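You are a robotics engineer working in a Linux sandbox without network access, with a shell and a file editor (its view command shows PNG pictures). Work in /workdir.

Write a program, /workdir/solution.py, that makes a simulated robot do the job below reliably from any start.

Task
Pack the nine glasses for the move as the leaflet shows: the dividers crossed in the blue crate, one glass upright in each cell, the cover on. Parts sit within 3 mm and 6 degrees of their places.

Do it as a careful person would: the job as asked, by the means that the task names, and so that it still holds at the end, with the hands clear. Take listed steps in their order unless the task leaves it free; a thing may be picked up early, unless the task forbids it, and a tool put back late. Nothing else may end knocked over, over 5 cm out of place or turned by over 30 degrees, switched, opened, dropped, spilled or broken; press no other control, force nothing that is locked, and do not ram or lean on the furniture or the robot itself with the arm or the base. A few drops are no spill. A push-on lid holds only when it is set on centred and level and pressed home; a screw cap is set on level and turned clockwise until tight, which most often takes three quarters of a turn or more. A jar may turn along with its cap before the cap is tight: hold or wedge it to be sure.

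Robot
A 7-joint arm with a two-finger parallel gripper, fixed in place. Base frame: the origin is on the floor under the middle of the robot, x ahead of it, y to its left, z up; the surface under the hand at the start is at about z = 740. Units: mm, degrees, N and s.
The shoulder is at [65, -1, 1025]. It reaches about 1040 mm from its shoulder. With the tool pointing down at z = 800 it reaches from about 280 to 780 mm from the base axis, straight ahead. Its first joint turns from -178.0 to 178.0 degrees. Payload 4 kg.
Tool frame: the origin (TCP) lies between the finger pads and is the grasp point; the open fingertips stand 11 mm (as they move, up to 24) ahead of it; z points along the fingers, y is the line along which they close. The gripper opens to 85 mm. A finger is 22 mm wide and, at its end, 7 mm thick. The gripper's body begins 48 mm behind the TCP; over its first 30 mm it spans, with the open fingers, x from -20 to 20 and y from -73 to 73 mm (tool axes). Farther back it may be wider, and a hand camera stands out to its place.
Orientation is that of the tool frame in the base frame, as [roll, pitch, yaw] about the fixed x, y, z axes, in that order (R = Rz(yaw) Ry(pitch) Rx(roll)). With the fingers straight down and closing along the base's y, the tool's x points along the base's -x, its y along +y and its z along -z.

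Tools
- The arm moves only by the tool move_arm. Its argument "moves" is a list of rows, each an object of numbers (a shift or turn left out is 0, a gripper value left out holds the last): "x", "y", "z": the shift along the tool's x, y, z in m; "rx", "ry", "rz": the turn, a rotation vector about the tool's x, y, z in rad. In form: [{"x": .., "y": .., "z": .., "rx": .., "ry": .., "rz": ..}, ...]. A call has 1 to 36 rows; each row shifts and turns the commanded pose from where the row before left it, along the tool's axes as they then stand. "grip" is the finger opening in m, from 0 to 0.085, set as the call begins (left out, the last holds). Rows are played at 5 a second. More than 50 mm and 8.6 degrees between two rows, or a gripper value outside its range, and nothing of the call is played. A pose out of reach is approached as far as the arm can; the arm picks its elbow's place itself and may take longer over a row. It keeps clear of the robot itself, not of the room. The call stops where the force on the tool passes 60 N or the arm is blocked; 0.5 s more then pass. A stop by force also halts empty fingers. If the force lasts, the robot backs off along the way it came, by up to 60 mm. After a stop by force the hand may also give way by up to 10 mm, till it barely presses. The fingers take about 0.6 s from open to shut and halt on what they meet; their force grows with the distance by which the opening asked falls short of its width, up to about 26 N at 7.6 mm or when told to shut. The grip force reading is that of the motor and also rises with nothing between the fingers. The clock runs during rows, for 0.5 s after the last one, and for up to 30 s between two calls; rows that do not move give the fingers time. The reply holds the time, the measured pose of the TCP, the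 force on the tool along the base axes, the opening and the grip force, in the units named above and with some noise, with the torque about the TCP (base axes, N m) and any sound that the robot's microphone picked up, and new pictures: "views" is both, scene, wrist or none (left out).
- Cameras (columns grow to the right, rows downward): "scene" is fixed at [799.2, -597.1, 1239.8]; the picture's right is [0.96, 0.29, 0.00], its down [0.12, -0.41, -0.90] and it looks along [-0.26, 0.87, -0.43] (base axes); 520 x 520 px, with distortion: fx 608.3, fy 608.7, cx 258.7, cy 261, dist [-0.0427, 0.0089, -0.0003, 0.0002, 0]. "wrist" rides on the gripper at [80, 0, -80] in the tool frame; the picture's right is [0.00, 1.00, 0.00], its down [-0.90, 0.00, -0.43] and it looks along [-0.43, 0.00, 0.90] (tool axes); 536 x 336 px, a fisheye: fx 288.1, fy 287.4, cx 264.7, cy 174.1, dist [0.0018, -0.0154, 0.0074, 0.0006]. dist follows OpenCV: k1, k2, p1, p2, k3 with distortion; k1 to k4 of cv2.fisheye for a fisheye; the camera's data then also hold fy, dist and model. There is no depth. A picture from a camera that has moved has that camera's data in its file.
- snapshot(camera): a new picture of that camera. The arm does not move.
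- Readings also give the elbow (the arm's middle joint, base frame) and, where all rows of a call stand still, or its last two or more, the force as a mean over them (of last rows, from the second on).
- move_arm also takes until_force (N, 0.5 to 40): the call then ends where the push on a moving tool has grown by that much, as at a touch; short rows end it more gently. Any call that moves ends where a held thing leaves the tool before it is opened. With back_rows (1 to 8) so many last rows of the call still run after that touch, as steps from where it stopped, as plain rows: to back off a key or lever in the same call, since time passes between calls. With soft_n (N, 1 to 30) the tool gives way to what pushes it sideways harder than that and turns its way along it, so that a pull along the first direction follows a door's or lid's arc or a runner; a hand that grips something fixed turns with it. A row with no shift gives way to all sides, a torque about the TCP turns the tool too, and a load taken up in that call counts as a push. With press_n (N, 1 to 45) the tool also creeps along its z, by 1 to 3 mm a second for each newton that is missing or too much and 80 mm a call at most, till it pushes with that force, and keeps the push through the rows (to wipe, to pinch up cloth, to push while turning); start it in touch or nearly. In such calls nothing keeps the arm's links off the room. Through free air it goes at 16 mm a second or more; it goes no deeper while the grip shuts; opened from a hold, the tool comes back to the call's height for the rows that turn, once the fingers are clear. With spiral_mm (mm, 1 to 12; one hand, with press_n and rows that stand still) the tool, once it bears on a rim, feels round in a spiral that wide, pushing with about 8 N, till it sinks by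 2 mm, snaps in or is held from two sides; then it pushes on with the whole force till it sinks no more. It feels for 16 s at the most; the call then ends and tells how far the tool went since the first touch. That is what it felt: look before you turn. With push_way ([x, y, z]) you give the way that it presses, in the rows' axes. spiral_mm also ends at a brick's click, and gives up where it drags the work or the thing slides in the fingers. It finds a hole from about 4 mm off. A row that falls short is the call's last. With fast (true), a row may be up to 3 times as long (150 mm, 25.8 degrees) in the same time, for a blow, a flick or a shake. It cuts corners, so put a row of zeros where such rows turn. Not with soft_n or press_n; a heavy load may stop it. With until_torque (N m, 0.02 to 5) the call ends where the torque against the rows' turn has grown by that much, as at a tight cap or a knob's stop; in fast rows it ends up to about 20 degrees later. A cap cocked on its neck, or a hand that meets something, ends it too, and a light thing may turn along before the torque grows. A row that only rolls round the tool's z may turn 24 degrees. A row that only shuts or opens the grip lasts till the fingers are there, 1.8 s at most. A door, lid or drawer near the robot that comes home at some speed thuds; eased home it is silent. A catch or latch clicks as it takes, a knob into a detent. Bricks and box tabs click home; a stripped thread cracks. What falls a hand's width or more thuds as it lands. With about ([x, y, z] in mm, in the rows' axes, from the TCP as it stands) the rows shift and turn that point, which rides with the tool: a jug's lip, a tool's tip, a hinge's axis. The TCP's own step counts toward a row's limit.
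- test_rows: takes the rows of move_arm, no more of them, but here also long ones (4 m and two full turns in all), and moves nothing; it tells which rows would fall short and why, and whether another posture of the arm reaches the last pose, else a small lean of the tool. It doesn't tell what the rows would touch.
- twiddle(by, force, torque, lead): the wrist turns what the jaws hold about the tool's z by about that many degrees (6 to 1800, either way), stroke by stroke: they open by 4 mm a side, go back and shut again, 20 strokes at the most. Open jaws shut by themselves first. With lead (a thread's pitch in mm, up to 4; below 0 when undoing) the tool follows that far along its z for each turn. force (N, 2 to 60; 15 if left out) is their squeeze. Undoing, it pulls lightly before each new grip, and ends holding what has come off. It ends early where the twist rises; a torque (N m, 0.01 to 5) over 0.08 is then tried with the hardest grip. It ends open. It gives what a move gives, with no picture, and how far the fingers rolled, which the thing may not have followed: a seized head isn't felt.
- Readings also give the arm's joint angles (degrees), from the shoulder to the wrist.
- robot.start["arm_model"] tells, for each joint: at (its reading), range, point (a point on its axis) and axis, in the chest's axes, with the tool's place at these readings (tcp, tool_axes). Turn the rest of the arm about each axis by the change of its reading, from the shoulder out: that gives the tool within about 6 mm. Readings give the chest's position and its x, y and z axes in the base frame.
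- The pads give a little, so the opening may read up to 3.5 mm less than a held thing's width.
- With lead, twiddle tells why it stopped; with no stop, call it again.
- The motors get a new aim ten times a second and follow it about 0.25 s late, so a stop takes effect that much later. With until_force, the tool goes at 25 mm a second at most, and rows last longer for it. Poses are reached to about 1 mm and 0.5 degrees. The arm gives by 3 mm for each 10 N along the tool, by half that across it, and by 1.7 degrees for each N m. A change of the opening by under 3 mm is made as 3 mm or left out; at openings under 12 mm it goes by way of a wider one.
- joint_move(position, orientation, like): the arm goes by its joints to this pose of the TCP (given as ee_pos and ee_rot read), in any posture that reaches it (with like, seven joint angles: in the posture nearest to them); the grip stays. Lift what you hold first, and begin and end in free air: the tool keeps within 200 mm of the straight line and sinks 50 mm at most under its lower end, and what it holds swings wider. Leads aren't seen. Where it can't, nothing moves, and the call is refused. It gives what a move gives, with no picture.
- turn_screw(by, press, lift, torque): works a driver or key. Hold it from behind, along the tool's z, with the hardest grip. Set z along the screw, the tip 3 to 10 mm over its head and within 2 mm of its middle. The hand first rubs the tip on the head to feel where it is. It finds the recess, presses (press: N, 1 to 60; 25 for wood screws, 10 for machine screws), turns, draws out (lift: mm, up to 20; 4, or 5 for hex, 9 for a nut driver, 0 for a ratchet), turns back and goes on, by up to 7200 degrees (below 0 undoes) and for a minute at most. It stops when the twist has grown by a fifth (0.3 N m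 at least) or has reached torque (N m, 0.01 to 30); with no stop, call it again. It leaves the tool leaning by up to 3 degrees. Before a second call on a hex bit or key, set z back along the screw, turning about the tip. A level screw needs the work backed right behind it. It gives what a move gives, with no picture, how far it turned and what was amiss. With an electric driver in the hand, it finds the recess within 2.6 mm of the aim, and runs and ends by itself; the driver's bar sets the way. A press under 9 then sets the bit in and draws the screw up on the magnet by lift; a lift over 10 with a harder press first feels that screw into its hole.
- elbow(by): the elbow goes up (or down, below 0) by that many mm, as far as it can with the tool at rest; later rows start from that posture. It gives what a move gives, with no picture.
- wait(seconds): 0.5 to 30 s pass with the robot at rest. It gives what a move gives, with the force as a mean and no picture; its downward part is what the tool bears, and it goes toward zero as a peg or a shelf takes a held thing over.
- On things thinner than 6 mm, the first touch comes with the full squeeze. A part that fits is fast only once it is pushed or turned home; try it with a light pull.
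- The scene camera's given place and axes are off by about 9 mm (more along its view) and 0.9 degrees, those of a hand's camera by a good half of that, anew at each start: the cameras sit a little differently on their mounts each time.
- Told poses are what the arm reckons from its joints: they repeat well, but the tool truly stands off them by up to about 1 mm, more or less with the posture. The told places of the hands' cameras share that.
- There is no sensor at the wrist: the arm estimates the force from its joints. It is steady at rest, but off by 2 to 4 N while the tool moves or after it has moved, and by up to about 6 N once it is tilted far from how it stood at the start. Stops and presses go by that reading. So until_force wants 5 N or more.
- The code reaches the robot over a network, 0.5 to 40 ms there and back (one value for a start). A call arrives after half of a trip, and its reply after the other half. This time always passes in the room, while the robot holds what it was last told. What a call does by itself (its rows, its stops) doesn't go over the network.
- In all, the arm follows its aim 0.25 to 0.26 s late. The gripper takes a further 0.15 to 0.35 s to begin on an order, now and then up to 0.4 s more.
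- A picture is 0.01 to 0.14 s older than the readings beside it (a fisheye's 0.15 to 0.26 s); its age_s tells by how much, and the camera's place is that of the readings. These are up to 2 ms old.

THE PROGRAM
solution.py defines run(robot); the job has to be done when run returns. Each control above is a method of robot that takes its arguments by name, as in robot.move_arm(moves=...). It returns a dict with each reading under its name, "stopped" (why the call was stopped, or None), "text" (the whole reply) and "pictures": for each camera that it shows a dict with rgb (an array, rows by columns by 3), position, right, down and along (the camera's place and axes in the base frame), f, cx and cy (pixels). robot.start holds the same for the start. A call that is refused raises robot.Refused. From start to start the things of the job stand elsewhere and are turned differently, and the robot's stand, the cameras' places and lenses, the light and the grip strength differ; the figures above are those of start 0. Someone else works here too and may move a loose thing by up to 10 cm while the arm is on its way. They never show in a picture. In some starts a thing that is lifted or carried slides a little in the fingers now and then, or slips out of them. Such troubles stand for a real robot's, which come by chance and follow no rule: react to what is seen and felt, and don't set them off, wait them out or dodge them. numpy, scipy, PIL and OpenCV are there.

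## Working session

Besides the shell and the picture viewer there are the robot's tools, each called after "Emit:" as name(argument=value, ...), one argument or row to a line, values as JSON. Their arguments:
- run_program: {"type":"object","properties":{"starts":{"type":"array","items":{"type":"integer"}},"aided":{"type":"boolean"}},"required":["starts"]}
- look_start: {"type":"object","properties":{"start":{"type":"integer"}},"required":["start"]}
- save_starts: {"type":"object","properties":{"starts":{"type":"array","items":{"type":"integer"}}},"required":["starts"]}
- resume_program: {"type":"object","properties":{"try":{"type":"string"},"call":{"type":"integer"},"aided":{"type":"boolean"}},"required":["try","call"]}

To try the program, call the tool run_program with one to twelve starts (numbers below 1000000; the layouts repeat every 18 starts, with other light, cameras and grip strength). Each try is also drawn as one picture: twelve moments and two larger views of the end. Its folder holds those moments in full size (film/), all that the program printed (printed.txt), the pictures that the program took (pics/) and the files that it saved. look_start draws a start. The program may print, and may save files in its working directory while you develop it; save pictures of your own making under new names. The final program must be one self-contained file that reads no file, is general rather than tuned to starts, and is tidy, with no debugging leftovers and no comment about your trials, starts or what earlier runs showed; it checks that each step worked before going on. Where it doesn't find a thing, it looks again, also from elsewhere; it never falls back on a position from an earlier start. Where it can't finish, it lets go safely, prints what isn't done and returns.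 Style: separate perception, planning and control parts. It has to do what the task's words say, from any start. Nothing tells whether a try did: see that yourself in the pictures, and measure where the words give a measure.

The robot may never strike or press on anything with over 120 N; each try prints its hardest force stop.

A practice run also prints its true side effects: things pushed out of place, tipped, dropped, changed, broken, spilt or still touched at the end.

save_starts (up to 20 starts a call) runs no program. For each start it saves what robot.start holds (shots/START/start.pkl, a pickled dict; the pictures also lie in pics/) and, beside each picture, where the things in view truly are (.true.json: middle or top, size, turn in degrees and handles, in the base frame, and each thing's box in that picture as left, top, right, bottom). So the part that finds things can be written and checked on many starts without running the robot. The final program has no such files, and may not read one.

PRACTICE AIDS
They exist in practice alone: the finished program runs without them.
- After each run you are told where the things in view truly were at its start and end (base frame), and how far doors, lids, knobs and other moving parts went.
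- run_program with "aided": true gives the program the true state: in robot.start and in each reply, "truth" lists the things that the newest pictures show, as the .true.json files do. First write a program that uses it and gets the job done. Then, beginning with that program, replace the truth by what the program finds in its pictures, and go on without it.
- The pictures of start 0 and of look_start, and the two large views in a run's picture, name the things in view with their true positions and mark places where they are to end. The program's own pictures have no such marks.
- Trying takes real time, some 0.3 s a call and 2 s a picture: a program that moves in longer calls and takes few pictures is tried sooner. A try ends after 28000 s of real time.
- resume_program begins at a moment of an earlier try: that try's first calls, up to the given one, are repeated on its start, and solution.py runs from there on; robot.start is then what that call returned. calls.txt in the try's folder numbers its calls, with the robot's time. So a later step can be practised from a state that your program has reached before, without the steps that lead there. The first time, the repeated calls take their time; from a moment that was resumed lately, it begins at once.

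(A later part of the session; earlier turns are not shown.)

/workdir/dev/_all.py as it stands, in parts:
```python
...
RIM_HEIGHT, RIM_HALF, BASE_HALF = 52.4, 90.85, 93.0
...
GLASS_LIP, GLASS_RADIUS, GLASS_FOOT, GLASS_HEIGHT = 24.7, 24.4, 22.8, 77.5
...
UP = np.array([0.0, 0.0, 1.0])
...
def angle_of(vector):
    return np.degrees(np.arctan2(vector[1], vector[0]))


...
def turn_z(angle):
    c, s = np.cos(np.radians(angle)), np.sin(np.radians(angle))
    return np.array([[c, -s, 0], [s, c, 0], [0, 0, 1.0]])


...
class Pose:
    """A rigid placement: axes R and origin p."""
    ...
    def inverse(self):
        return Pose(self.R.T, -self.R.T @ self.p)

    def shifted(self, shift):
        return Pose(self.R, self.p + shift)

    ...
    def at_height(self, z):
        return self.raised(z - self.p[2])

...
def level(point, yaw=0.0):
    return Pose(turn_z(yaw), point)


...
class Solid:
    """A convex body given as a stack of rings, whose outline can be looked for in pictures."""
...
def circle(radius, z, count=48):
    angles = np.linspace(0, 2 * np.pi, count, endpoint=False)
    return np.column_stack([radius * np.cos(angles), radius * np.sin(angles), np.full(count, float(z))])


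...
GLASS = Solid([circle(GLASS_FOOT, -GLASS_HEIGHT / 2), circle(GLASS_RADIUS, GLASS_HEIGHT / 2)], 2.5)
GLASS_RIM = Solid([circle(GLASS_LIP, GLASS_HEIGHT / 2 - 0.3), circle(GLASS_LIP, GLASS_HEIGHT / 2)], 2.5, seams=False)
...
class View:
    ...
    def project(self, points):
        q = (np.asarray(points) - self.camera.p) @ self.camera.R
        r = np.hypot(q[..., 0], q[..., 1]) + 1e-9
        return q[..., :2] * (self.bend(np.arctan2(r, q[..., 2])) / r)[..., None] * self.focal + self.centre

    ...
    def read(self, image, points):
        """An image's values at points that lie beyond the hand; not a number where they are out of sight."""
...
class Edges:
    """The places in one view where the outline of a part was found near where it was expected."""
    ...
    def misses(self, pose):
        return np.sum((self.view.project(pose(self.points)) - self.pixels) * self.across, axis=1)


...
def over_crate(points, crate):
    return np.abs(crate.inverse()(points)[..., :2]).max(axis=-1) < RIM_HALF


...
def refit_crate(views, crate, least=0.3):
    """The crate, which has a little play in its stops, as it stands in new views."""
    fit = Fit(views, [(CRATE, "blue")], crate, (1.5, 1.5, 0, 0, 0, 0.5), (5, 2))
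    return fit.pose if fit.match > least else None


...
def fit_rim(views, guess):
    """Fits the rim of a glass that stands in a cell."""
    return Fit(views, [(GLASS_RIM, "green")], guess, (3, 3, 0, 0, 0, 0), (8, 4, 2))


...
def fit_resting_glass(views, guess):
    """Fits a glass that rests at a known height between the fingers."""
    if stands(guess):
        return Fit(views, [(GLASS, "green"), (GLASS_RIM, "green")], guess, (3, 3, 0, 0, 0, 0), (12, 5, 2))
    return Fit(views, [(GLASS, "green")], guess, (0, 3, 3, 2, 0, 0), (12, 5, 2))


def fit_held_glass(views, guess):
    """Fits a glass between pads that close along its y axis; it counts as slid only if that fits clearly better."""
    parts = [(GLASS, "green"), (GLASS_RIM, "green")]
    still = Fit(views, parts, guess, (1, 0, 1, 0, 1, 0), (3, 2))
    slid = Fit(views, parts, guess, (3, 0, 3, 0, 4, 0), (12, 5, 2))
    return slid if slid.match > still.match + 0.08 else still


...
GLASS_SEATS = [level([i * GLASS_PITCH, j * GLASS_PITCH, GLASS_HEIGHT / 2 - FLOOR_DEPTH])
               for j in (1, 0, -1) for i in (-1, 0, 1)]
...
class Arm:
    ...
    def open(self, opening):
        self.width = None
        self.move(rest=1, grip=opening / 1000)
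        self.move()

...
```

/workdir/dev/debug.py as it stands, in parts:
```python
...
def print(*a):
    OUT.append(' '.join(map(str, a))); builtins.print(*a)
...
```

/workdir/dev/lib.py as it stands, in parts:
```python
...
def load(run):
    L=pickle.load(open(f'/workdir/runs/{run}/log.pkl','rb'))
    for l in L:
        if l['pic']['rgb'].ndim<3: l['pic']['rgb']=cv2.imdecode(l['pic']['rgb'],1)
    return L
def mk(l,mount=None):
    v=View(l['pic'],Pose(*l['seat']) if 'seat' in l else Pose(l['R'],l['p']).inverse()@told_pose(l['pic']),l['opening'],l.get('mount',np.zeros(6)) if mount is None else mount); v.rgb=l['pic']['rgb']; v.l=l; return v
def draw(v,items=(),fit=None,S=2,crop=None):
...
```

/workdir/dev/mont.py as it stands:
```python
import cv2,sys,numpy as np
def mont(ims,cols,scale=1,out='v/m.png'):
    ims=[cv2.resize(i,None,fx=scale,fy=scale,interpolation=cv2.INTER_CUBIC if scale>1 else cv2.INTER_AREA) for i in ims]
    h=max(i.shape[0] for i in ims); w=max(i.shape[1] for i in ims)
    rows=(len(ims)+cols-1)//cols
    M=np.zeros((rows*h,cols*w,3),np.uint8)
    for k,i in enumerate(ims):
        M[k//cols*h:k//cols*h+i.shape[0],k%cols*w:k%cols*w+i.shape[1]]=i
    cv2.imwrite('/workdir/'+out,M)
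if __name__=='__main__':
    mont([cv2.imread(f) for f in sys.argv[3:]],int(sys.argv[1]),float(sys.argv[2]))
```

```bash
cd /workdir/dev; cat lib.py; python - <<'E'
from lib import *
L=load('022_start62')
import collections
print(collections.Counter(l['tag'] for l in L))
print(L[60]['truth'][:3])
E
```

```text
import sys,pickle,glob,os
sys.path.insert(0,'/workdir/dev')
from mont import mont
ORDER=[p for p in 'head consts geom shapes camera crate dividers glasses cover plan control job'.split() if os.path.exists(f'/workdir/dev/parts/{p}.py')]
SRC='\n\n'.join(open(f'/workdir/dev/parts/{p}.py').read().strip('\n')+'\n' for p in ORDER)
exec(compile(SRC,'/workdir/dev/_all.py','exec')); open('/workdir/dev/_all.py','w').write(SRC)
np.set_printoptions(precision=2,suppress=True,linewidth=170)
def load(run):
    L=pickle.load(open(f'/workdir/runs/{run}/log.pkl','rb'))
    for l in L:
        if l['pic']['rgb'].ndim<3: l['pic']['rgb']=cv2.imdecode(l['pic']['rgb'],1)
    return L
def mk(l,mount=None):
    v=View(l['pic'],Pose(*l['seat']) if 'seat' in l else Pose(l['R'],l['p']).inverse()@told_pose(l['pic']),l['opening'],l.get('mount',np.zeros(6)) if mount is None else mount); v.rgb=l['pic']['rgb']; v.l=l; return v
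def draw(v,items=(),fit=None,S=2,crop=None):
    im=cv2.resize(np.ascontiguousarray(v.rgb[...,::-1]),None,fx=S,fy=S,interpolation=cv2.INTER_CUBIC)
    P=lambda q:(int(round((q[0]+.5)*S-.5)),int(round((q[1]+.5)*S-.5)))
    for solid,pose in items:
        pts=pose(solid.outline(pose.inverse()(v.camera.p))[0])
        for q,h in zip(v.project(pts),v.hidden(pts)):
            if np.abs(q).max()<2000: cv2.circle(im,P(q),1 if S>1 else 0,(255,0,255) if h else (0,255,255),-1)
    if fit is not None:
        for e in fit:
            if e.view is v:
                for q in e.pixels: cv2.circle(im,P(q),1 if S>1 else 0,(0,0,255),-1)
    if crop: im=im[crop[1]*S:crop[3]*S,crop[0]*S:crop[2]*S]
    return im
RUNS=['005_start2','006_start3','006_start8','006_start11','006_start12']
Counter({'locate_crate/look_down/look/go': 9, 'pack_glass/fill_cell/advance_glass/insert_glass/close_in/go': 9, 'pack_glass/fill_cell/advance_glass/insert_glass/take_glass': 9, 'pack_glass/fill_cell/advance_glass/insert_glass/hold_glass': 9, 'pack_glass/fill_cell/advance_glass/insert_glass/align': 9, 'pack_glass/fill_cell/advance_glass/insert_glass': 9, 'set_divider/divider_in/look/go': 8, 'locate_crate/look/go': 6, 'set_divider/fetch_divider/advance_divider/grip_divider/approach_divider/go': 4, 'set_divider/align': 4, 'check_cells/centre_glass/shift_glass/go': 3, 'check_cells/centre_glass/shift_glass': 3, 'check_cells/look/go': 2, 'check_cells/shift_glass/go': 2, 'check_cells/shift_glass': 2, 'put_cover/spy_offset/cover_offset/look/go': 2, 'locate_crate/search_crate': 1, 'locate_crate/search_crate/look/go': 1, 'pack_glass/fill_cell/advance_glass/bring_over/close_in/go': 1, 'pack_glass/fill_cell/advance_glass/bring_over/take_glass': 1, 'pack_glass/fill_cell/advance_glass/stand_up/close_in/go': 1, 'pack_glass/fill_cell/advance_glass/stand_up/take_glass':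 1, 'pack_glass/fill_cell/advance_glass/stand_up/hold_glass': 1, 'pack_glass/fill_cell/advance_glass/stand_up/align': 1, 'put_cover/take_cover/go': 1, 'put_cover/align': 1})
[{'name': 'card divider', 'centre': [530.0, 227.0, 782.0], 'size': [174.0, 4.0, 50.0], 'yaw': -45.0, 'tilt': 0, 'foot_top_z': [757.0, 807.0]}, {'name': 'card divider', 'centre': [488.0, 184.0, 782.0], 'size': [174.0, 4.0, 50.0], 'yaw': -45.0, 'tilt': 0, 'foot_top_z': [757.0, 807.0]}, {'name': 'card divider', 'centre': [531.0, 184.0, 782.0], 'size': [174.0, 4.0, 50.0], 'yaw': 45.0, 'tilt': 180, 'foot_top_z': [757.0, 807.0]}]
```

```bash
cd /workdir/dev; cat > bias.py <<'E'
from lib import *
from multiprocessing import Pool
def job(run):
    L=load(run); out=[]
    for i,l in enumerate(L):
        t=l['tag']
        if not (t.endswith('insert_glass') or t.endswith('insert_glass/align') or t.endswith('check_cells/look/go')): continue
        K=[x for x in l['truth'] if x['name']=='glass crate']; G=[np.array(x['centre']) for x in l['truth'] if 'juice' in x['name']]
        if not K: continue
        K=np.array(K[0]['centre']); v=mk(l); crate=Pose(*l['crate']); c=refit_crate([v],crate)
        if c is None: continue
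        H=turn_z(-v.tool.heading)
        if t.endswith('align'):
            g=min(G,key=lambda g:np.linalg.norm(g-v.tool.p)); guess=level(g,v.tool.heading).shifted(c.p-K-(c.p-K)[2]*UP)
            f=fit_held_glass([v],guess); out.append((0,v.tool.heading,*(H@(f.pose.p-g))[:2],*(H@(c.p-K))[:2],0,0,f.match))
        else:
            for g in G:
                if over_crate(g,c) and g[2]<800 and (t.endswith('go') or np.linalg.norm((g-v.tool.p)[:2])<20):
                    seat=min(GLASS_SEATS,key=lambda s:np.linalg.norm(c(s.p)-g)); f=fit_rim([v],c@seat)
                    out.append((1+t.endswith('go'),v.tool.heading,*(H@(f.pose.p-g))[:2],*(H@(c.p-K))[:2],*(H@(g-v.camera.p))[:2],f.match))
    return out
if __name__=='__main__':
    runs=[f.split('/')[-2] for r in ('012','022','010') for f in sorted(glob.glob(f'/workdir/runs/{r}_*/log.pkl'))]
    with Pool(4) as p: R=p.map(job,runs)
    pickle.dump(R,open('bias.pkl','wb'))
    a=np.array(sum(R,[]))
    for k in range(3):
        b=a[a[:,0]==k]; print(k,len(b),'headings',np.unique(np.round(b[:,1]/15)*15,return_counts=True))
        print('  glass',b[:,2:4].mean(0),b[:,2:4].std(0),'crate',b[:,4:6].mean(0),b[:,4:6].std(0),'rel',(b[:,2:4]-b[:,4:6]).mean(0),(b[:,2:4]-b[:,4:6]).std(0),'cam',b[:,6:8].mean(0))
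E
nproc; time python bias.py
```

```text
2
0 177 headings (array([ 0., 90.]), array([171,   6]))
  glass [ 0.56 -0.01] [1.32 0.75] crate [ 0.03 -0.01] [0.95 0.75] rel [ 0.52 -0.  ] [0.98 0.  ] cam [0. 0.]
1 161 headings (array([-0., 90.]), array([155,   6]))
  glass [ 0.72 -0.08] [0.84 0.69] crate [-0.03 -0.09] [0.95 0.72] rel [0.75 0.02] [0.49 0.43] cam [-75.62  -0.29]
2 306 headings (array([-75., -60., -45., 105., 120., 135.]), array([ 18, 108,  27,  18, 117,  18]))
  glass [-0.03 -0.06] [0.88 0.9 ] crate [-0.06  0.01] [0.73 0.88] rel [ 0.03 -0.07] [0.68 0.69] cam [-0.61 -0.19]
real	0m25.397s
user	0m43.233s
sys	0m2.711s
```

```bash
cd /workdir/dev; cat > t.py <<'E'
from lib import *
ims=[]
for run in ('022_start62','022_start55'):
    L=load(run)
    l=[l for l in L if l['tag'].endswith('insert_glass')][4]; v=mk(l); c=refit_crate([v],Pose(*l['crate'])); f=fit_rim([v],c@GLASS_SEATS[4])
    q=v.project(f.pose(np.array([0,0,38.]))).astype(int); print(q,f.match)
    crop=(q[0]-65,q[1]-60,q[0]+65,q[1]+60)
    ims+= [draw(v,[],None,5,crop),draw(v,[(GLASS_RIM,f.pose)],f.edges,5,crop)]
mont(ims,2,1)
E
python t.py
```

```text
[256 178] 0.8795890606088758
[267 172] 0.9080920805883476
```

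View /workdir/v/m.png

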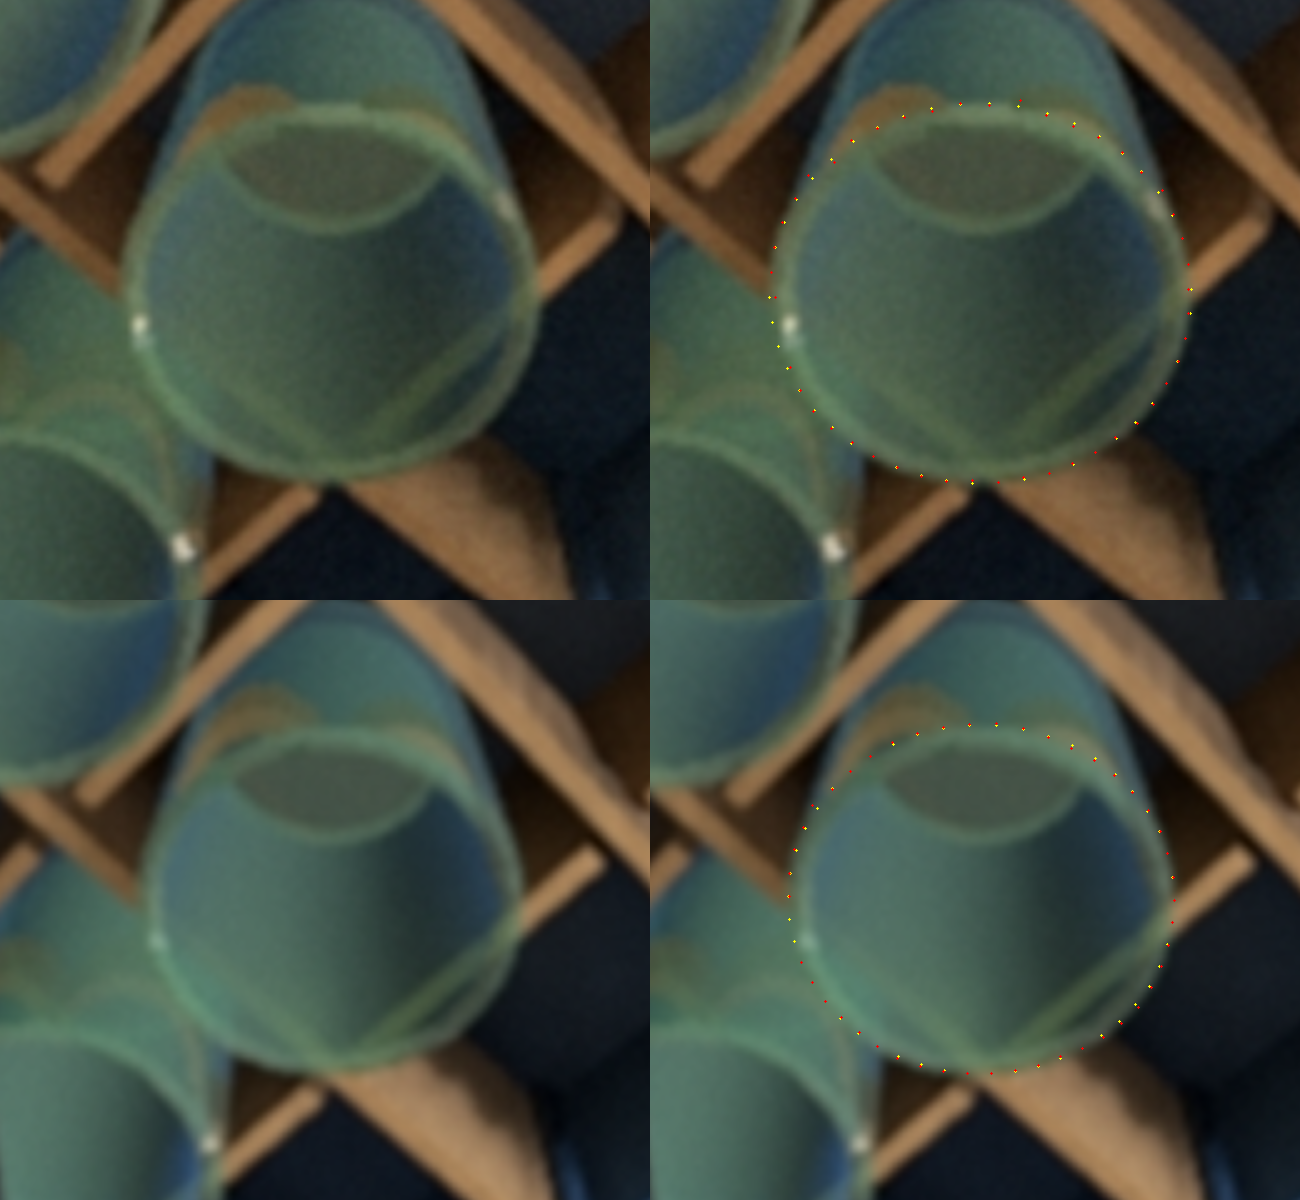

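```bash
cd /workdir/dev; cat > bias2.py <<'E'
from lib import *
import lib
from multiprocessing import Pool
OPT=[(0.3,24.7),(2,24.7),(3,24.6),(4,24.5),(4,24.7),(5,24.5),(6,24.4)]
RIMS=[Solid([circle(r,GLASS_HEIGHT/2-d),circle(r,GLASS_HEIGHT/2)],2.5,seams=False) for d,r in OPT]
def job(run):
    L=load(run); out=[]
    for i,l in enumerate(L):
        t=l['tag']
        if not (t.endswith('insert_glass') or t.endswith('insert_glass/align') or t.endswith('insert_glass/hold_glass') or t.endswith('check_cells/look/go')): continue
        K=[x for x in l['truth'] if x['name']=='glass crate']; G=[np.array(x['centre']) for x in l['truth'] if 'juice' in x['name']]
        v=mk(l); H=turn_z(-v.tool.heading)
        if t.endswith('hold_glass'):
            g=min(G,key=lambda g:np.linalg.norm(g-v.tool.p)); z=l['crate'][1][2]-RIM_HEIGHT+GLASS_HEIGHT/2-(12 if g[2]<785 else 0)
            held=[]
            for o,R in enumerate(RIMS):
                lib.GLASS_RIM=R; f=fit_resting_glass([v],level(g,v.tool.heading).at_height(z)); held.append(v.tool.inverse()@f.pose); out.append((3,o,*(H@(f.pose.p-g))[:2],f.match))
            continue
        if not K: continue
        K=np.array(K[0]['centre']); crate=Pose(*l['crate']); c=refit_crate([v],crate)
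        if c is None: continue
        for o,R in enumerate(RIMS):
          lib.GLASS_RIM=R
          if t.endswith('align'):
            g=min(G,key=lambda g:np.linalg.norm(g-v.tool.p))
            f=fit_held_glass([v],v.tool@held[o]); out.append((0,o,*(H@(f.pose.p-g-c.p+K))[:2],f.match))
          else:
            for g in G:
                if over_crate(g,c) and g[2]<800 and (t.endswith('go') or np.linalg.norm((g-v.tool.p)[:2])<20):
                    seat=min(GLASS_SEATS,key=lambda s:np.linalg.norm(c(s.p)-g)); f=fit_rim([v],c@seat)
                    out.append((1+t.endswith('go'),o,*(H@(f.pose.p-g-c.p+K))[:2],f.match))
    return out
if __name__=='__main__':
    runs=[f.split('/')[-2] for r in ('012','022') for f in sorted(glob.glob(f'/workdir/runs/{r}_*/log.pkl'))]
    with Pool(2) as p: R=p.map(job,runs)
    a=np.array(sum(R,[]))
    for k in range(4):
      for o in range(len(OPT)):
        b=a[(a[:,0]==k)&(a[:,1]==o)]; b=b[np.abs(b[:,2:4]).max(1)<5]; print(k,OPT[o],len(b),'rel',b[:,2:4].mean(0),b[:,2:4].std(0),'match',b[:,4].mean().round(3),b[:,4].min().round(2))
E
time python bias2.py
```

```text
0 (0.3, 24.7) 100 rel [ 0.9  -0.03] [0.52 0.47] match 0.599 0.42
0 (2, 24.7) 100 rel [ 0.96 -0.03] [0.54 0.47] match 0.521 0.35
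0 (3, 24.6) 100 rel [ 1.01 -0.04] [0.57 0.47] match 0.519 0.39
0 (4, 24.5) 100 rel [ 1.07 -0.04] [0.54 0.47] match 0.525 0.38
0 (4, 24.7) 100 rel [ 1.03 -0.03] [0.57 0.47] match 0.502 0.35
0 (5, 24.5) 100 rel [ 1.09 -0.04] [0.56 0.47] match 0.524 0.4
0 (6, 24.4) 100 rel [ 1.11 -0.04] [0.66 0.47] match 0.533 0.39
1 (0.3, 24.7) 89 rel [0.66 0.03] [0.45 0.39] match 0.908 0.8
1 (2, 24.7) 89 rel [0.39 0.03] [0.46 0.4 ] match 0.865 0.77
1 (3, 24.6) 89 rel [0.25 0.02] [0.46 0.39] match 0.843 0.76
1 (4, 24.5) 89 rel [ 0.11 -0.  ] [0.46 0.39] match 0.813 0.73
1 (4, 24.7) 89 rel [0.13 0.03] [0.47 0.4 ] match 0.758 0.66
1 (5, 24.5) 89 rel [-0.01 -0.  ] [0.46 0.39] match 0.761 0.66
1 (6, 24.4) 89 rel [-0.12 -0.02] [0.47 0.39] match 0.728 0.62
2 (0.3, 24.7) 162 rel [ 0.08 -0.09] [0.71 0.65] match 0.903 0.81
2 (2, 24.7) 162 rel [ 0.06 -0.09] [0.63 0.54] match 0.911 0.81
2 (3, 24.6) 162 rel [ 0.06 -0.1 ] [0.59 0.49] match 0.889 0.77
2 (4, 24.5) 162 rel [ 0.06 -0.1 ] [0.57 0.45] match 0.862 0.72
2 (4, 24.7) 162 rel [ 0.04 -0.11] [0.56 0.45] match 0.895 0.81
2 (5, 24.5) 162 rel [ 0.05 -0.1 ] [0.55 0.42] match 0.858 0.72
2 (6, 24.4) 162 rel [ 0.05 -0.11] [0.55 0.4 ] match 0.828 0.66
3 (0.3, 24.7) 90 rel [ 1.43 -0.02] [0.61 0.81] match 0.536 0.27
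3 (2, 24.7) 90 rel [ 1.43 -0.02] [0.61 0.8 ] match 0.473 0.23
3 (3, 24.6) 90 rel [ 1.42 -0.02] [0.61 0.81] match 0.487 0.19
3 (4, 24.5) 90 rel [ 1.41 -0.02] [0.62 0.81] match 0.496 0.19
3 (4, 24.7) 90 rel [ 1.45 -0.02] [0.62 0.8 ] match 0.454 0.17
3 (5, 24.5) 90 rel [ 1.41 -0.02] [0.62 0.81] match 0.495 0.19
3 (6, 24.4) 90 rel [ 1.38 -0.03] [0.61 0.81] match 0.499 0.17
real	1m0.631s
user	1m56.759s
sys	0m0.789s
```

```bash
cd /workdir/dev; python - <<'E'
s=open('bias2.py').read()
s=s.replace("OPT=[(0.3,24.7),(2,24.7),(3,24.6),(4,24.5),(4,24.7),(5,24.5),(6,24.4)]","OPT=[(0,0.3,24.7),(1,0.3,24.9),(1.4,0.3,24.7),(1.4,0.3,24.9),(1.4,0.3,25.1),(1.2,1,24.8),(1.8,0.3,25)]")
s=s.replace("RIMS=[Solid([circle(r,GLASS_HEIGHT/2-d),circle(r,GLASS_HEIGHT/2)],2.5,seams=False) for d,r in OPT]","RIMS=[Solid([circle(r,GLASS_HEIGHT/2-d-h),circle(r,GLASS_HEIGHT/2-d)],2.5,seams=False) for d,h,r in OPT]\nBODY=[Solid([circle(GLASS_FOOT, -GLASS_HEIGHT / 2), circle(GLASS_RADIUS, GLASS_HEIGHT / 2-d)], 2.5) for d,h,r in OPT]")
s=s.replace("lib.GLASS_RIM=R","lib.GLASS_RIM=R; lib.GLASS=BODY[o]")
open('bias2.py','w').write(s)
E
time python bias2.py
```

```text
0 (0, 0.3, 24.7) 100 rel [ 0.9  -0.03] [0.52 0.47] match 0.599 0.42
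0 (1, 0.3, 24.9) 100 rel [ 0.85 -0.04] [0.5  0.46] match 0.582 0.42
0 (1.4, 0.3, 24.7) 100 rel [ 0.97 -0.03] [0.48 0.46] match 0.624 0.47
0 (1.4, 0.3, 24.9) 100 rel [ 0.87 -0.04] [0.49 0.47] match 0.592 0.44
0 (1.4, 0.3, 25.1) 100 rel [ 0.75 -0.03] [0.75 0.46] match 0.545 0.36
0 (1.2, 1, 24.8) 100 rel [ 0.86 -0.04] [0.51 0.46] match 0.571 0.38
0 (1.8, 0.3, 25) 100 rel [ 0.9  -0.04] [0.52 0.47] match 0.561 0.1
1 (0, 0.3, 24.7) 89 rel [0.66 0.03] [0.45 0.39] match 0.908 0.8
1 (1, 0.3, 24.9) 89 rel [0.16 0.03] [0.45 0.4 ] match 0.908 0.81
1 (1.4, 0.3, 24.7) 89 rel [0.01 0.  ] [0.44 0.39] match 0.853 0.74
1 (1.4, 0.3, 24.9) 89 rel [-0.03  0.02] [0.45 0.4 ] match 0.907 0.8
1 (1.4, 0.3, 25.1) 89 rel [-0.07  0.05] [0.45 0.4 ] match 0.886 0.8
1 (1.2, 1, 24.8) 89 rel [-0.03  0.02] [0.45 0.39] match 0.897 0.79
1 (1.8, 0.3, 25) 89 rel [-0.23  0.03] [0.45 0.4 ] match 0.908 0.8
2 (0, 0.3, 24.7) 162 rel [ 0.08 -0.09] [0.71 0.65] match 0.903 0.81
2 (1, 0.3, 24.9) 162 rel [ 0.07 -0.09] [0.58 0.47] match 0.921 0.83
2 (1.4, 0.3, 24.7) 162 rel [ 0.09 -0.08] [0.58 0.43] match 0.836 0.73
2 (1.4, 0.3, 24.9) 162 rel [ 0.07 -0.09] [0.55 0.42] match 0.91 0.82
2 (1.4, 0.3, 25.1) 162 rel [ 0.05 -0.09] [0.54 0.42] match 0.935 0.83
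2 (1.2, 1, 24.8) 162 rel [ 0.07 -0.09] [0.56 0.42] match 0.895 0.8
2 (1.8, 0.3, 25) 162 rel [ 0.06 -0.09] [0.54 0.39] match 0.922 0.83
3 (0, 0.3, 24.7) 90 rel [ 1.43 -0.02] [0.61 0.81] match 0.536 0.27
3 (1, 0.3, 24.9) 90 rel [ 0.87 -0.02] [0.63 0.82] match 0.54 0.26
3 (1.4, 0.3, 24.7) 90 rel [ 0.74 -0.02] [0.67 0.84] match 0.422 0.16
3 (1.4, 0.3, 24.9) 90 rel [ 0.74 -0.03] [0.66 0.83] match 0.459 0.2
3 (1.4, 0.3, 25.1) 90 rel [ 0.77 -0.02] [0.64 0.82] match 0.467 0.22
3 (1.2, 1, 24.8) 90 rel [ 0.78 -0.02] [0.65 0.83] match 0.477 0.21
3 (1.8, 0.3, 25) 90 rel [ 0.77 -0.02] [0.69 0.82] match 0.324 0.11
real	0m59.667s
user	1m53.242s
sys	0m0.734s
```

```bash
cd /workdir/dev; cat > t.py <<'E'
from lib import *
import lib
lib.GLASS_RIM=GLASS_RIM=Solid([circle(24.95,GLASS_HEIGHT/2-1.7),circle(24.95,GLASS_HEIGHT/2-1.4)],2.5,seams=False)
lib.GLASS=GLASS=Solid([circle(GLASS_FOOT, -GLASS_HEIGHT / 2), circle(GLASS_RADIUS, GLASS_HEIGHT / 2-1.4)], 2.5)
ims=[]
for run in ('022_start62',):
    L=load(run)
    i=[i for i,l in enumerate(L) if l['tag'].endswith('insert_glass/hold_glass')][2]
    l=L[i]; v=mk(l); G=[np.array(x['centre']) for x in l['truth'] if 'juice' in x['name']];g=min(G,key=lambda g:np.linalg.norm(g-v.tool.p)); z=l['crate'][1][2]-RIM_HEIGHT+GLASS_HEIGHT/2
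    f=fit_resting_glass([v],level(g,v.tool.heading).at_height(z)); print(f.pose.p-g,f.match); held=v.tool.inverse()@f.pose
    crop=(160,80,370,290)
    ims+= [draw(v,[],None,3,crop),draw(v,[(GLASS_RIM,f.pose),(GLASS,f.pose)],f.edges,3,crop)]
    l=L[i+1]; v=mk(l); f=fit_held_glass([v],v.tool@held); print(l['tag'],f.match,(v.tool.inverse()@f.pose).p,held.p)
    ims+= [draw(v,[],None,3,crop),draw(v,[(GLASS_RIM,f.pose),(GLASS,f.pose)],f.edges,3,crop)]
mont(ims,2,1)
E
python t.py
```

```text
[1.17 0.5  0.34] 0.30386399351177257
pack_glass/fill_cell/advance_glass/insert_glass/align 0.5356828139197294 [-0.25  0.04 35.55] [-0.47  0.03 36.75]
```

View /workdir/v/m.png

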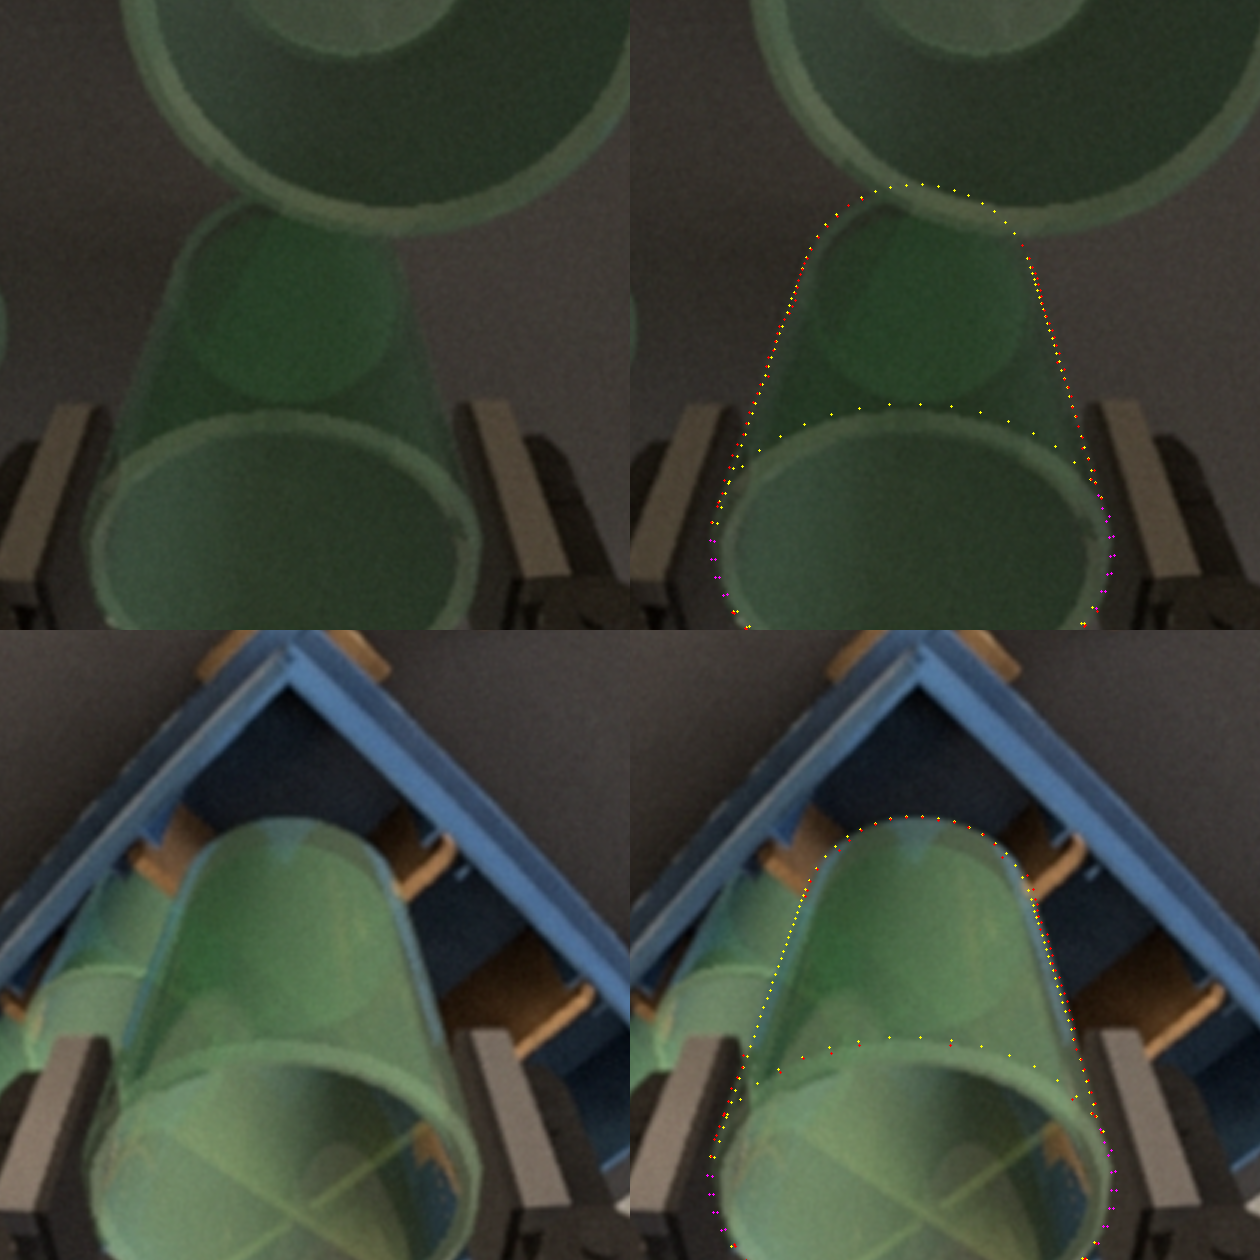

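```bash
cd /workdir/dev; cat > shape.py <<'E'
from lib import *
import lib
data=[]
runs=[f.split('/')[-2] for r in ('012','022') for f in sorted(glob.glob(f'/workdir/runs/{r}_*/log.pkl'))]
rows={}
for run in runs:
    L=load(run); off=None
    for i,l in enumerate(L):
        t=l['tag']
        kind={'insert_glass':1,'align':0,'hold_glass':3}.get(t.split('/')[-1]) if 'insert_glass' in t else None
        if kind is None: continue
        K=[x for x in l['truth'] if x['name']=='glass crate']; G=[x for x in l['truth'] if 'juice' in x['name']]
        v=mk(l); g=min(G,key=lambda g:np.linalg.norm((g['centre']-v.tool.p)[:2]))
        if g['tilt']>0: continue
        p=np.array(g['centre'],float); crate=Pose(*l['crate'])
        if kind!=3:
            c=refit_crate([v],crate)
            if c is None or not K: continue
            p[:2]+=(c.p-K[0]['centre'])[:2]
        p[2]+=crate.p[2]-804.5-0.15
        pose=level(p,v.tool.heading)
        for name,solid in (('body',GLASS),('rim',GLASS_RIM)):
            if kind==1 and name=='body': continue
            e=Edges(v,solid,'green',pose,6); m=-e.misses(pose)
            for q,x in zip(e.points,m):
                rows.setdefault((kind,name,round(q[2]/13)*13 if name=='body' else 0,round(abs(angle_of(q))/22.5)*22.5),[]).append(x)
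for k in sorted(rows):
    if len(rows[k])>60: print(k,len(rows[k]),np.percentile(rows[k],[25,50,75]))
E
time python shape.py
```

```text
(0, 'body', -39, 0.0) 258 [0.27 0.84 1.35]
(0, 'body', -39, 22.5) 430 [0.3  0.81 1.31]
(0, 'body', -39, 45.0) 602 [0.06 0.66 1.22]
(0, 'body', -39, 67.5) 658 [-0.68  0.46  1.15]
(0, 'body', -26, 67.5) 917 [-3.48 -0.4   0.88]
(0, 'body', -13, 67.5) 732 [-3.54 -0.56  1.04]
(0, 'body', 0, 67.5) 739 [-3.7  -0.76  1.09]
(0, 'body', 13, 67.5) 683 [-1.7   0.79  1.86]
(0, 'body', 26, 67.5) 767 [-1.99  0.41  1.48]
(0, 'body', 39, 67.5) 348 [0.44 1.41 2.17]
(0, 'body', 39, 90.0) 82 [-0.85 -0.03  0.86]
(0, 'body', 39, 112.5) 219 [-1.62 -1.03 -0.2 ]
(0, 'body', 39, 135.0) 367 [-2.16 -1.48 -0.91]
(0, 'body', 39, 157.5) 337 [-2.18 -1.69 -1.  ]
(0, 'body', 39, 180.0) 326 [-2.2  -1.77 -1.  ]
(0, 'rim', 0, 0.0) 63 [0.13 1.9  2.93]
(0, 'rim', 0, 22.5) 251 [0.64 2.   3.01]
(0, 'rim', 0, 45.0) 492 [0.13 1.43 2.59]
(0, 'rim', 0, 67.5) 350 [0.27 1.13 2.1 ]
(0, 'rim', 0, 112.5) 187 [-2.23 -1.7  -0.84]
(0, 'rim', 0, 135.0) 356 [-2.64 -1.98 -1.43]
(0, 'rim', 0, 157.5) 337 [-2.61 -2.11 -1.43]
(0, 'rim', 0, 180.0) 325 [-2.61 -2.15 -1.39]
(1, 'rim', 0, 0.0) 247 [0.38 0.94 1.6 ]
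(1, 'rim', 0, 22.5) 525 [0.31 0.93 1.48]
(1, 'rim', 0, 45.0) 534 [0.2  0.8  1.37]
(1, 'rim', 0, 67.5) 534 [0.16 0.58 1.12]
(1, 'rim', 0, 90.0) 431 [-0.46 -0.01  0.52]
(1, 'rim', 0, 112.5) 510 [-0.87 -0.29  0.15]
(1, 'rim', 0, 135.0) 623 [-1.12 -0.67 -0.19]
(1, 'rim', 0, 157.5) 356 [-1.26 -0.85 -0.43]
(1, 'rim', 0, 180.0) 356 [-1.43 -0.93 -0.53]
(3, 'body', -39, 0.0) 236 [0.44 1.25 1.95]
(3, 'body', -39, 22.5) 397 [0.4  1.16 2.04]
(3, 'body', -39, 45.0) 556 [0.26 1.2  1.97]
(3, 'body', -39, 67.5) 620 [0.27 1.18 1.97]
(3, 'body', -26, 67.5) 952 [-0.05  1.01  1.81]
(3, 'body', -13, 67.5) 792 [0.02 1.11 2.02]
(3, 'body', 0, 67.5) 795 [-0.1   1.21  2.21]
(3, 'body', 13, 67.5) 678 [-0.    1.51  2.6 ]
(3, 'body', 26, 67.5) 657 [-1.96  0.24  2.29]
(3, 'body', 39, 67.5) 286 [0.4  2.16 3.58]
(3, 'body', 39, 90.0) 117 [-0.08  1.41  2.11]
(3, 'body', 39, 112.5) 178 [-1.36 -0.21  0.85]
(3, 'body', 39, 135.0) 337 [-2.54 -1.62 -0.71]
(3, 'body', 39, 157.5) 312 [-2.48 -1.75 -1.21]
(3, 'body', 39, 180.0) 302 [-2.47 -1.77 -1.19]
(3, 'rim', 0, 22.5) 103 [-1.69  1.31  3.29]
(3, 'rim', 0, 45.0) 378 [-0.58  1.5   3.38]
(3, 'rim', 0, 67.5) 320 [-0.07  1.66  3.21]
(3, 'rim', 0, 90.0) 90 [-0.57  0.77  1.75]
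(3, 'rim', 0, 112.5) 161 [-1.66 -0.58  0.36]
(3, 'rim', 0, 135.0) 325 [-2.96 -2.05 -1.18]
(3, 'rim', 0, 157.5) 314 [-2.86 -2.15 -1.59]
(3, 'rim', 0, 180.0) 301 [-2.87 -2.17 -1.6 ]
real	0m13.931s
user	0m13.701s
sys	0m0.404s
```

```bash
cd /workdir/dev; python - <<'E'
from lib import *
for run in [f.split('/')[-2] for r in ('012','022') for f in sorted(glob.glob(f'/workdir/runs/{r}_*/log.pkl'))]:
    L=pickle.load(open(f'/workdir/runs/{run}/log.pkl','rb')); l=L[20]
    K=[x for l in L for x in l['truth'] or [] if x['name']=='glass crate'][0]
    print(run,K['size'],K['foot_top_z'],l['crate'][1][2].round(2),l['mount'])
print([x for x in L[-1]['truth']])
E
grep -h "until_force\|lower p=" ../runs/022_start62/out.txt | head -30
```

```text
012_start36 [200.0, 200.0, 55.0] [752.0, 807.0] 803.5 [-8.15 -2.06 -0.35  0.2   0.63 -0.13]
012_start37 [200.0, 200.0, 55.0] [752.0, 807.0] 804.23 [-4.23 -2.07  0.43 -0.03  0.58 -0.34]
012_start38 [200.0, 200.0, 55.0] [752.0, 807.0] 803.3 [ 0.96  1.87 -1.76 -0.41 -0.32  0.48]
012_start39 [200.0, 200.0, 55.0] [752.0, 807.0] 804.77 [ 4.7  -5.32  2.15 -0.33  0.39 -0.27]
012_start40 [200.0, 200.0, 55.0] [752.0, 807.0] 803.8 [-1.57  1.42 10.56  0.24  0.03 -0.01]
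012_start41 [200.0, 200.0, 55.0] [752.0, 807.0] 803.42 [ 0.51  2.24  7.9  -0.11  0.69 -0.35]
012_start42 [200.0, 200.0, 55.0] [752.0, 807.0] 803.94 [ 3.95  3.06 10.1  -0.42  0.21 -0.73]
012_start43 [200.0, 200.0, 55.0] [752.0, 807.0] 803.73 [ 0.44 -1.95 -3.18  0.44 -0.36 -0.25]
012_start44 [200.0, 200.0, 55.0] [752.0, 807.0] 803.87 [ 0.29  4.62 -0.6   0.27  0.13 -0.06]
012_start45 [200.0, 200.0, 55.0] [752.0, 807.0] 804.9 [ 2.12  4.77 -4.65 -0.07  0.21  0.74]
022_start54 [200.0, 200.0, 55.0] [752.0, 807.0] 804.49 [ 1.16  2.61 12.82  0.5   0.14 -0.43]
022_start55 [200.0, 200.0, 55.0] [752.0, 807.0] 804.55 [ -1.45   0.36 -15.73  -0.97  -0.37  -0.12]
022_start56 [200.0, 200.0, 55.0] [752.0, 807.0] 805.62 [ 2.19 -3.59  3.    0.04  0.61  0.02]
022_start57 [200.0, 200.0, 55.0] [752.0, 807.0] 803.91 [-2.04  2.42  2.11  0.17  0.19 -0.7 ]
022_start58 [200.0, 200.0, 55.0] [752.0, 807.0] 805.11 [-0.38 -3.22  7.27  0.77  0.27  0.06]
022_start59 [200.0, 200.0, 55.0] [752.0, 807.0] 804.51 [-2.19 -2.11  5.7   0.09  0.05  0.12]
022_start60 [200.0, 200.0, 55.0] [752.0, 807.0] 803.91 [ 1.36 -2.24 -0.45  0.25 -0.43 -0.13]
022_start61 [200.0, 200.0, 55.0] [752.0, 807.0] 804.32 [-4.37 -2.02 -2.68  0.01  0.35  0.22]
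022_start62 [200.0, 200.0, 55.0] [752.0, 807.0] 804.99 [ 3.85 -0.12  3.36 -0.27  0.64  0.75]
022_start63 [200.0, 200.0, 55.0] [752.0, 807.0] 804.93 [  1.69   1.69 -17.89  -0.01  -0.5   -0.55]
[{'name': 'card divider', 'centre': [566.0, 191.0, 782.0], 'size': [174.0, 4.0, 50.0], 'yaw': -45.0, 'tilt': 0, 'foot_top_z': [757.0, 807.0]}, {'name': 'card divider', 'centre': [523.0, 148.0, 782.0], 'size': [174.0, 4.0, 50.0], 'yaw': -45.0, 'tilt': 0, 'foot_top_z': [757.0, 807.0]}, {'name': 'card divider', 'centre': [565.0, 148.0, 782.0], 'size': [174.0, 4.0, 50.0], 'yaw': 45.0, 'tilt': 180, 'foot_top_z': [757.0, 807.0]}, {'name': 'card divider', 'centre': [523.0, 191.0, 782.0], 'size': [174.0, 4.0, 50.0], 'yaw': 45.0, 'tilt': 180, 'foot_top_z': [757.0, 807.0]}, {'name': 'juice glass', 'centre': [501.0, 128.0, 796.0], 'size': [50.0, 50.0, 78.0], 'yaw': 14.0, 'tilt': 0, 'foot_top_z': [757.0, 835.0]}, {'name': 'juice glass', 'centre': [587.0, 128.0, 796.0], 'size': [50.0, 50.0, 78.0], 'yaw': -105.0, 'tilt': 0, 'foot_top_z': [757.0, 835.0]}, {'name': 'juice glass', 'centre': [460.0, 170.0, 796.0], 'size': [50.0, 50.0, 78.0], 'yaw': -105.0, 'tilt': 0, 'foot_top_z': [757.0, 835.0]}, {'name': 'juice glass', 'centre': [502.0, 212.0, 796.0], 'size': [50.0, 50.0, 78.0], 'yaw': 48.0, 'tilt': 0, 'foot_top_z': [757.0, 835.0]}, {'name': 'juice glass', 'centre': [628.0, 169.0, 796.0], 'size': [50.0, 50.0, 78.0], 'yaw': 111.0, 'tilt': 0, 'foot_top_z': [757.0, 835.0]}, {'name': 'juice glass', 'centre': [545.0, 170.0, 796.0], 'size': [50.0, 50.0, 78.0], 'yaw': -90.0, 'tilt': 0, 'foot_top_z': [757.0, 835.0]}, {'name': 'juice glass', 'centre': [544.0, 86.0, 796.0], 'size': [50.0, 50.0, 78.0], 'yaw': 91.0, 'tilt': 0, 'foot_top_z': [757.0, 835.0]}, {'name': 'juice glass', 'centre': [586.0, 211.0, 796.0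], 'size': [50.0, 50.0, 78.0], 'yaw': -93.0, 'tilt': 0, 'foot_top_z': [757.0, 835.0]}, {'name': 'juice glass', 'centre': [544.0, 253.0, 796.0], 'size': [50.0, 50.0, 78.0], 'yaw': 109.0, 'tilt': 0, 'foot_top_z': [757.0, 835.0]}, {'name': 'crate cover', 'centre': [544.0, 169.0, 828.0], 'size': [194.0, 194.0, 84.0], 'yaw': 135.0, 'tilt': 0, 'foot_top_z': [786.0, 870.0]}, {'name': 'glass crate', 'centre': [545.0, 170.0, 779.0], 'size': [200.0, 200.0, 55.0], 'yaw': -45.0, 'tilt': 0, 'foot_top_z': [752.0, 807.0]}, {'name': 'black work board', 'centre': [569.0, 145.0, 754.0], 'size': [860.0, 340.0, 28.0], 'yaw': -45.0, 'tilt': 0, 'foot_top_z': [740.0, 768.0]}]
    call 63 t=162.1 set_divider/lower p=[538.4, 217.8, 800.3] F=[-0.6, 1.0, 3.9] op=4.1 stop=stopped in row 15: the force on the tool changed by as much  
    call 89 t=198.9 set_divider/lower p=[498.0, 174.9, 799.5] F=[-1.5, 0.9, 1.2] op=4.1 stop=stopped in row 15: the force on the tool changed by as much  
    call 114 t=233.1 set_divider/lower p=[539.5, 193.0, 800.9] F=[-1.1, -0.8, 2.1] op=4.1 stop=stopped in row 15: the force on the tool changed by as much  
    call 138 t=265.6 set_divider/lower p=[497.1, 235.3, 800.5] F=[0.7, 0.6, 2.7] op=4.1 stop=stopped in row 15: the force on the tool changed by as much  
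    call 163 t=296.9 pack_glass/fill_cell/advance_glass/insert_glass/lower p=[509.5, 289.4, 833.2] F=[0.1, 0.1, 3.6] op=49.1 stop=stopped in row 21: the force on the tool changed by as much  
    call 182 t=323.4 pack_glass/fill_cell/advance_glass/insert_glass/lower p=[552.9, 247.0, 832.6] F=[0.0, -2.4, 1.5] op=49.1 stop=stopped in row 21: the force on the tool changed by as much  
    call 202 t=351.7 pack_glass/fill_cell/advance_glass/insert_glass/lower p=[592.6, 205.8, 833.2] F=[0.1, 0.6, 2.5] op=49.1 stop=stopped in row 21: the force on the tool changed by as much  
    call 223 t=381.1 pack_glass/fill_cell/advance_glass/insert_glass/lower p=[467.1, 247.4, 834.3] F=[-1.0, 0.1, 0.5] op=48.9 stop=stopped in row 21: the force on the tool changed by as much  
    call 246 t=413.0 pack_glass/fill_cell/advance_glass/insert_glass/lower p=[507.4, 204.9, 832.9] F=[0.3, -0.9, 1.7] op=49.1 stop=stopped in row 21: the force on the tool changed by as much  
    call 267 t=443.3 pack_glass/fill_cell/advance_glass/insert_glass/lower p=[551.0, 163.6, 832.9] F=[1.2, 0.3, 0.9] op=49.1 stop=stopped in row 21: the force on the tool changed by as much  
    call 288 t=473.7 pack_glass/fill_cell/advance_glass/insert_glass/lower p=[425.7, 204.6, 834.3] F=[0.2, -0.3, 1.4] op=49.7 stop=stopped in row 21: the force on the tool changed by as much  
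    call 308 t=503.5 pack_glass/fill_cell/advance_glass/insert_glass/lower p=[467.2, 163.4, 833.6] F=[0.4, 0.5, 0.6] op=48.1 stop=stopped in row 21: the force on the tool changed by as much  
    call 323 t=531.4 pack_glass/fill_cell/advance_glass/bring_over/lower p=[325.0, 387.3, 786.4] F=[-0.7, 1.3, 3.2] op=47.2 stop=stopped in row 7: the force on the tool changed by as much a 
    call 346 t=561.0 pack_glass/fill_cell/advance_glass/stand_up/lower p=[322.4, 388.6, 801.0] F=[-2.0, 1.3, 1.8] op=46.7 stop=stopped in row 6: the force on the tool changed by as much a 
    call 367 t=594.0 pack_glass/fill_cell/advance_glass/insert_glass/lower p=[509.9, 122.1, 832.7] F=[-0.5, -1.7, 1.6] op=48.9 stop=stopped in row 21: the force on the tool changed by as much  
    call 387 t=626.4 check_cells/shift_glass/lower p=[510.8, 205.0, 833.3] F=[-1.4, -0.7, 1.2] op=49.7 stop=stopped in row 4: the force on the tool changed by as much a 
    call 400 t=642.6 check_cells/centre_glass/shift_glass/lower p=[510.3, 204.7, 832.8] F=[-0.6, -0.3, 0.4] op=49.1 stop=stopped in row 4: the force on the tool changed by as much a 
    call 416 t=664.3 check_cells/shift_glass/lower p=[509.8, 121.5, 833.5] F=[-2.2, -0.7, 1.6] op=48.9 stop=stopped in row 4: the force on the tool changed by as much a 
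    call 432 t=686.5 check_cells/centre_glass/shift_glass/lower p=[510.5, 121.2, 832.5] F=[-1.1, 1.1, 1.7] op=48.3 stop=stopped in row 4: the force on the tool changed by as much a 
    call 448 t=706.0 check_cells/centre_glass/shift_glass/lower p=[510.5, 121.3, 832.2] F=[0.1, -1.1, 1.2] op=48.1 stop=stopped in row 4: the force on the tool changed by as much a 
    call 470 t=738.3 put_cover/lower p=[510.7, 206.2, 871.8] F=[0.1, -0.3, -1.9] op=37.5 stop=stopped in row 15: the force on the tool changed by as much  
```

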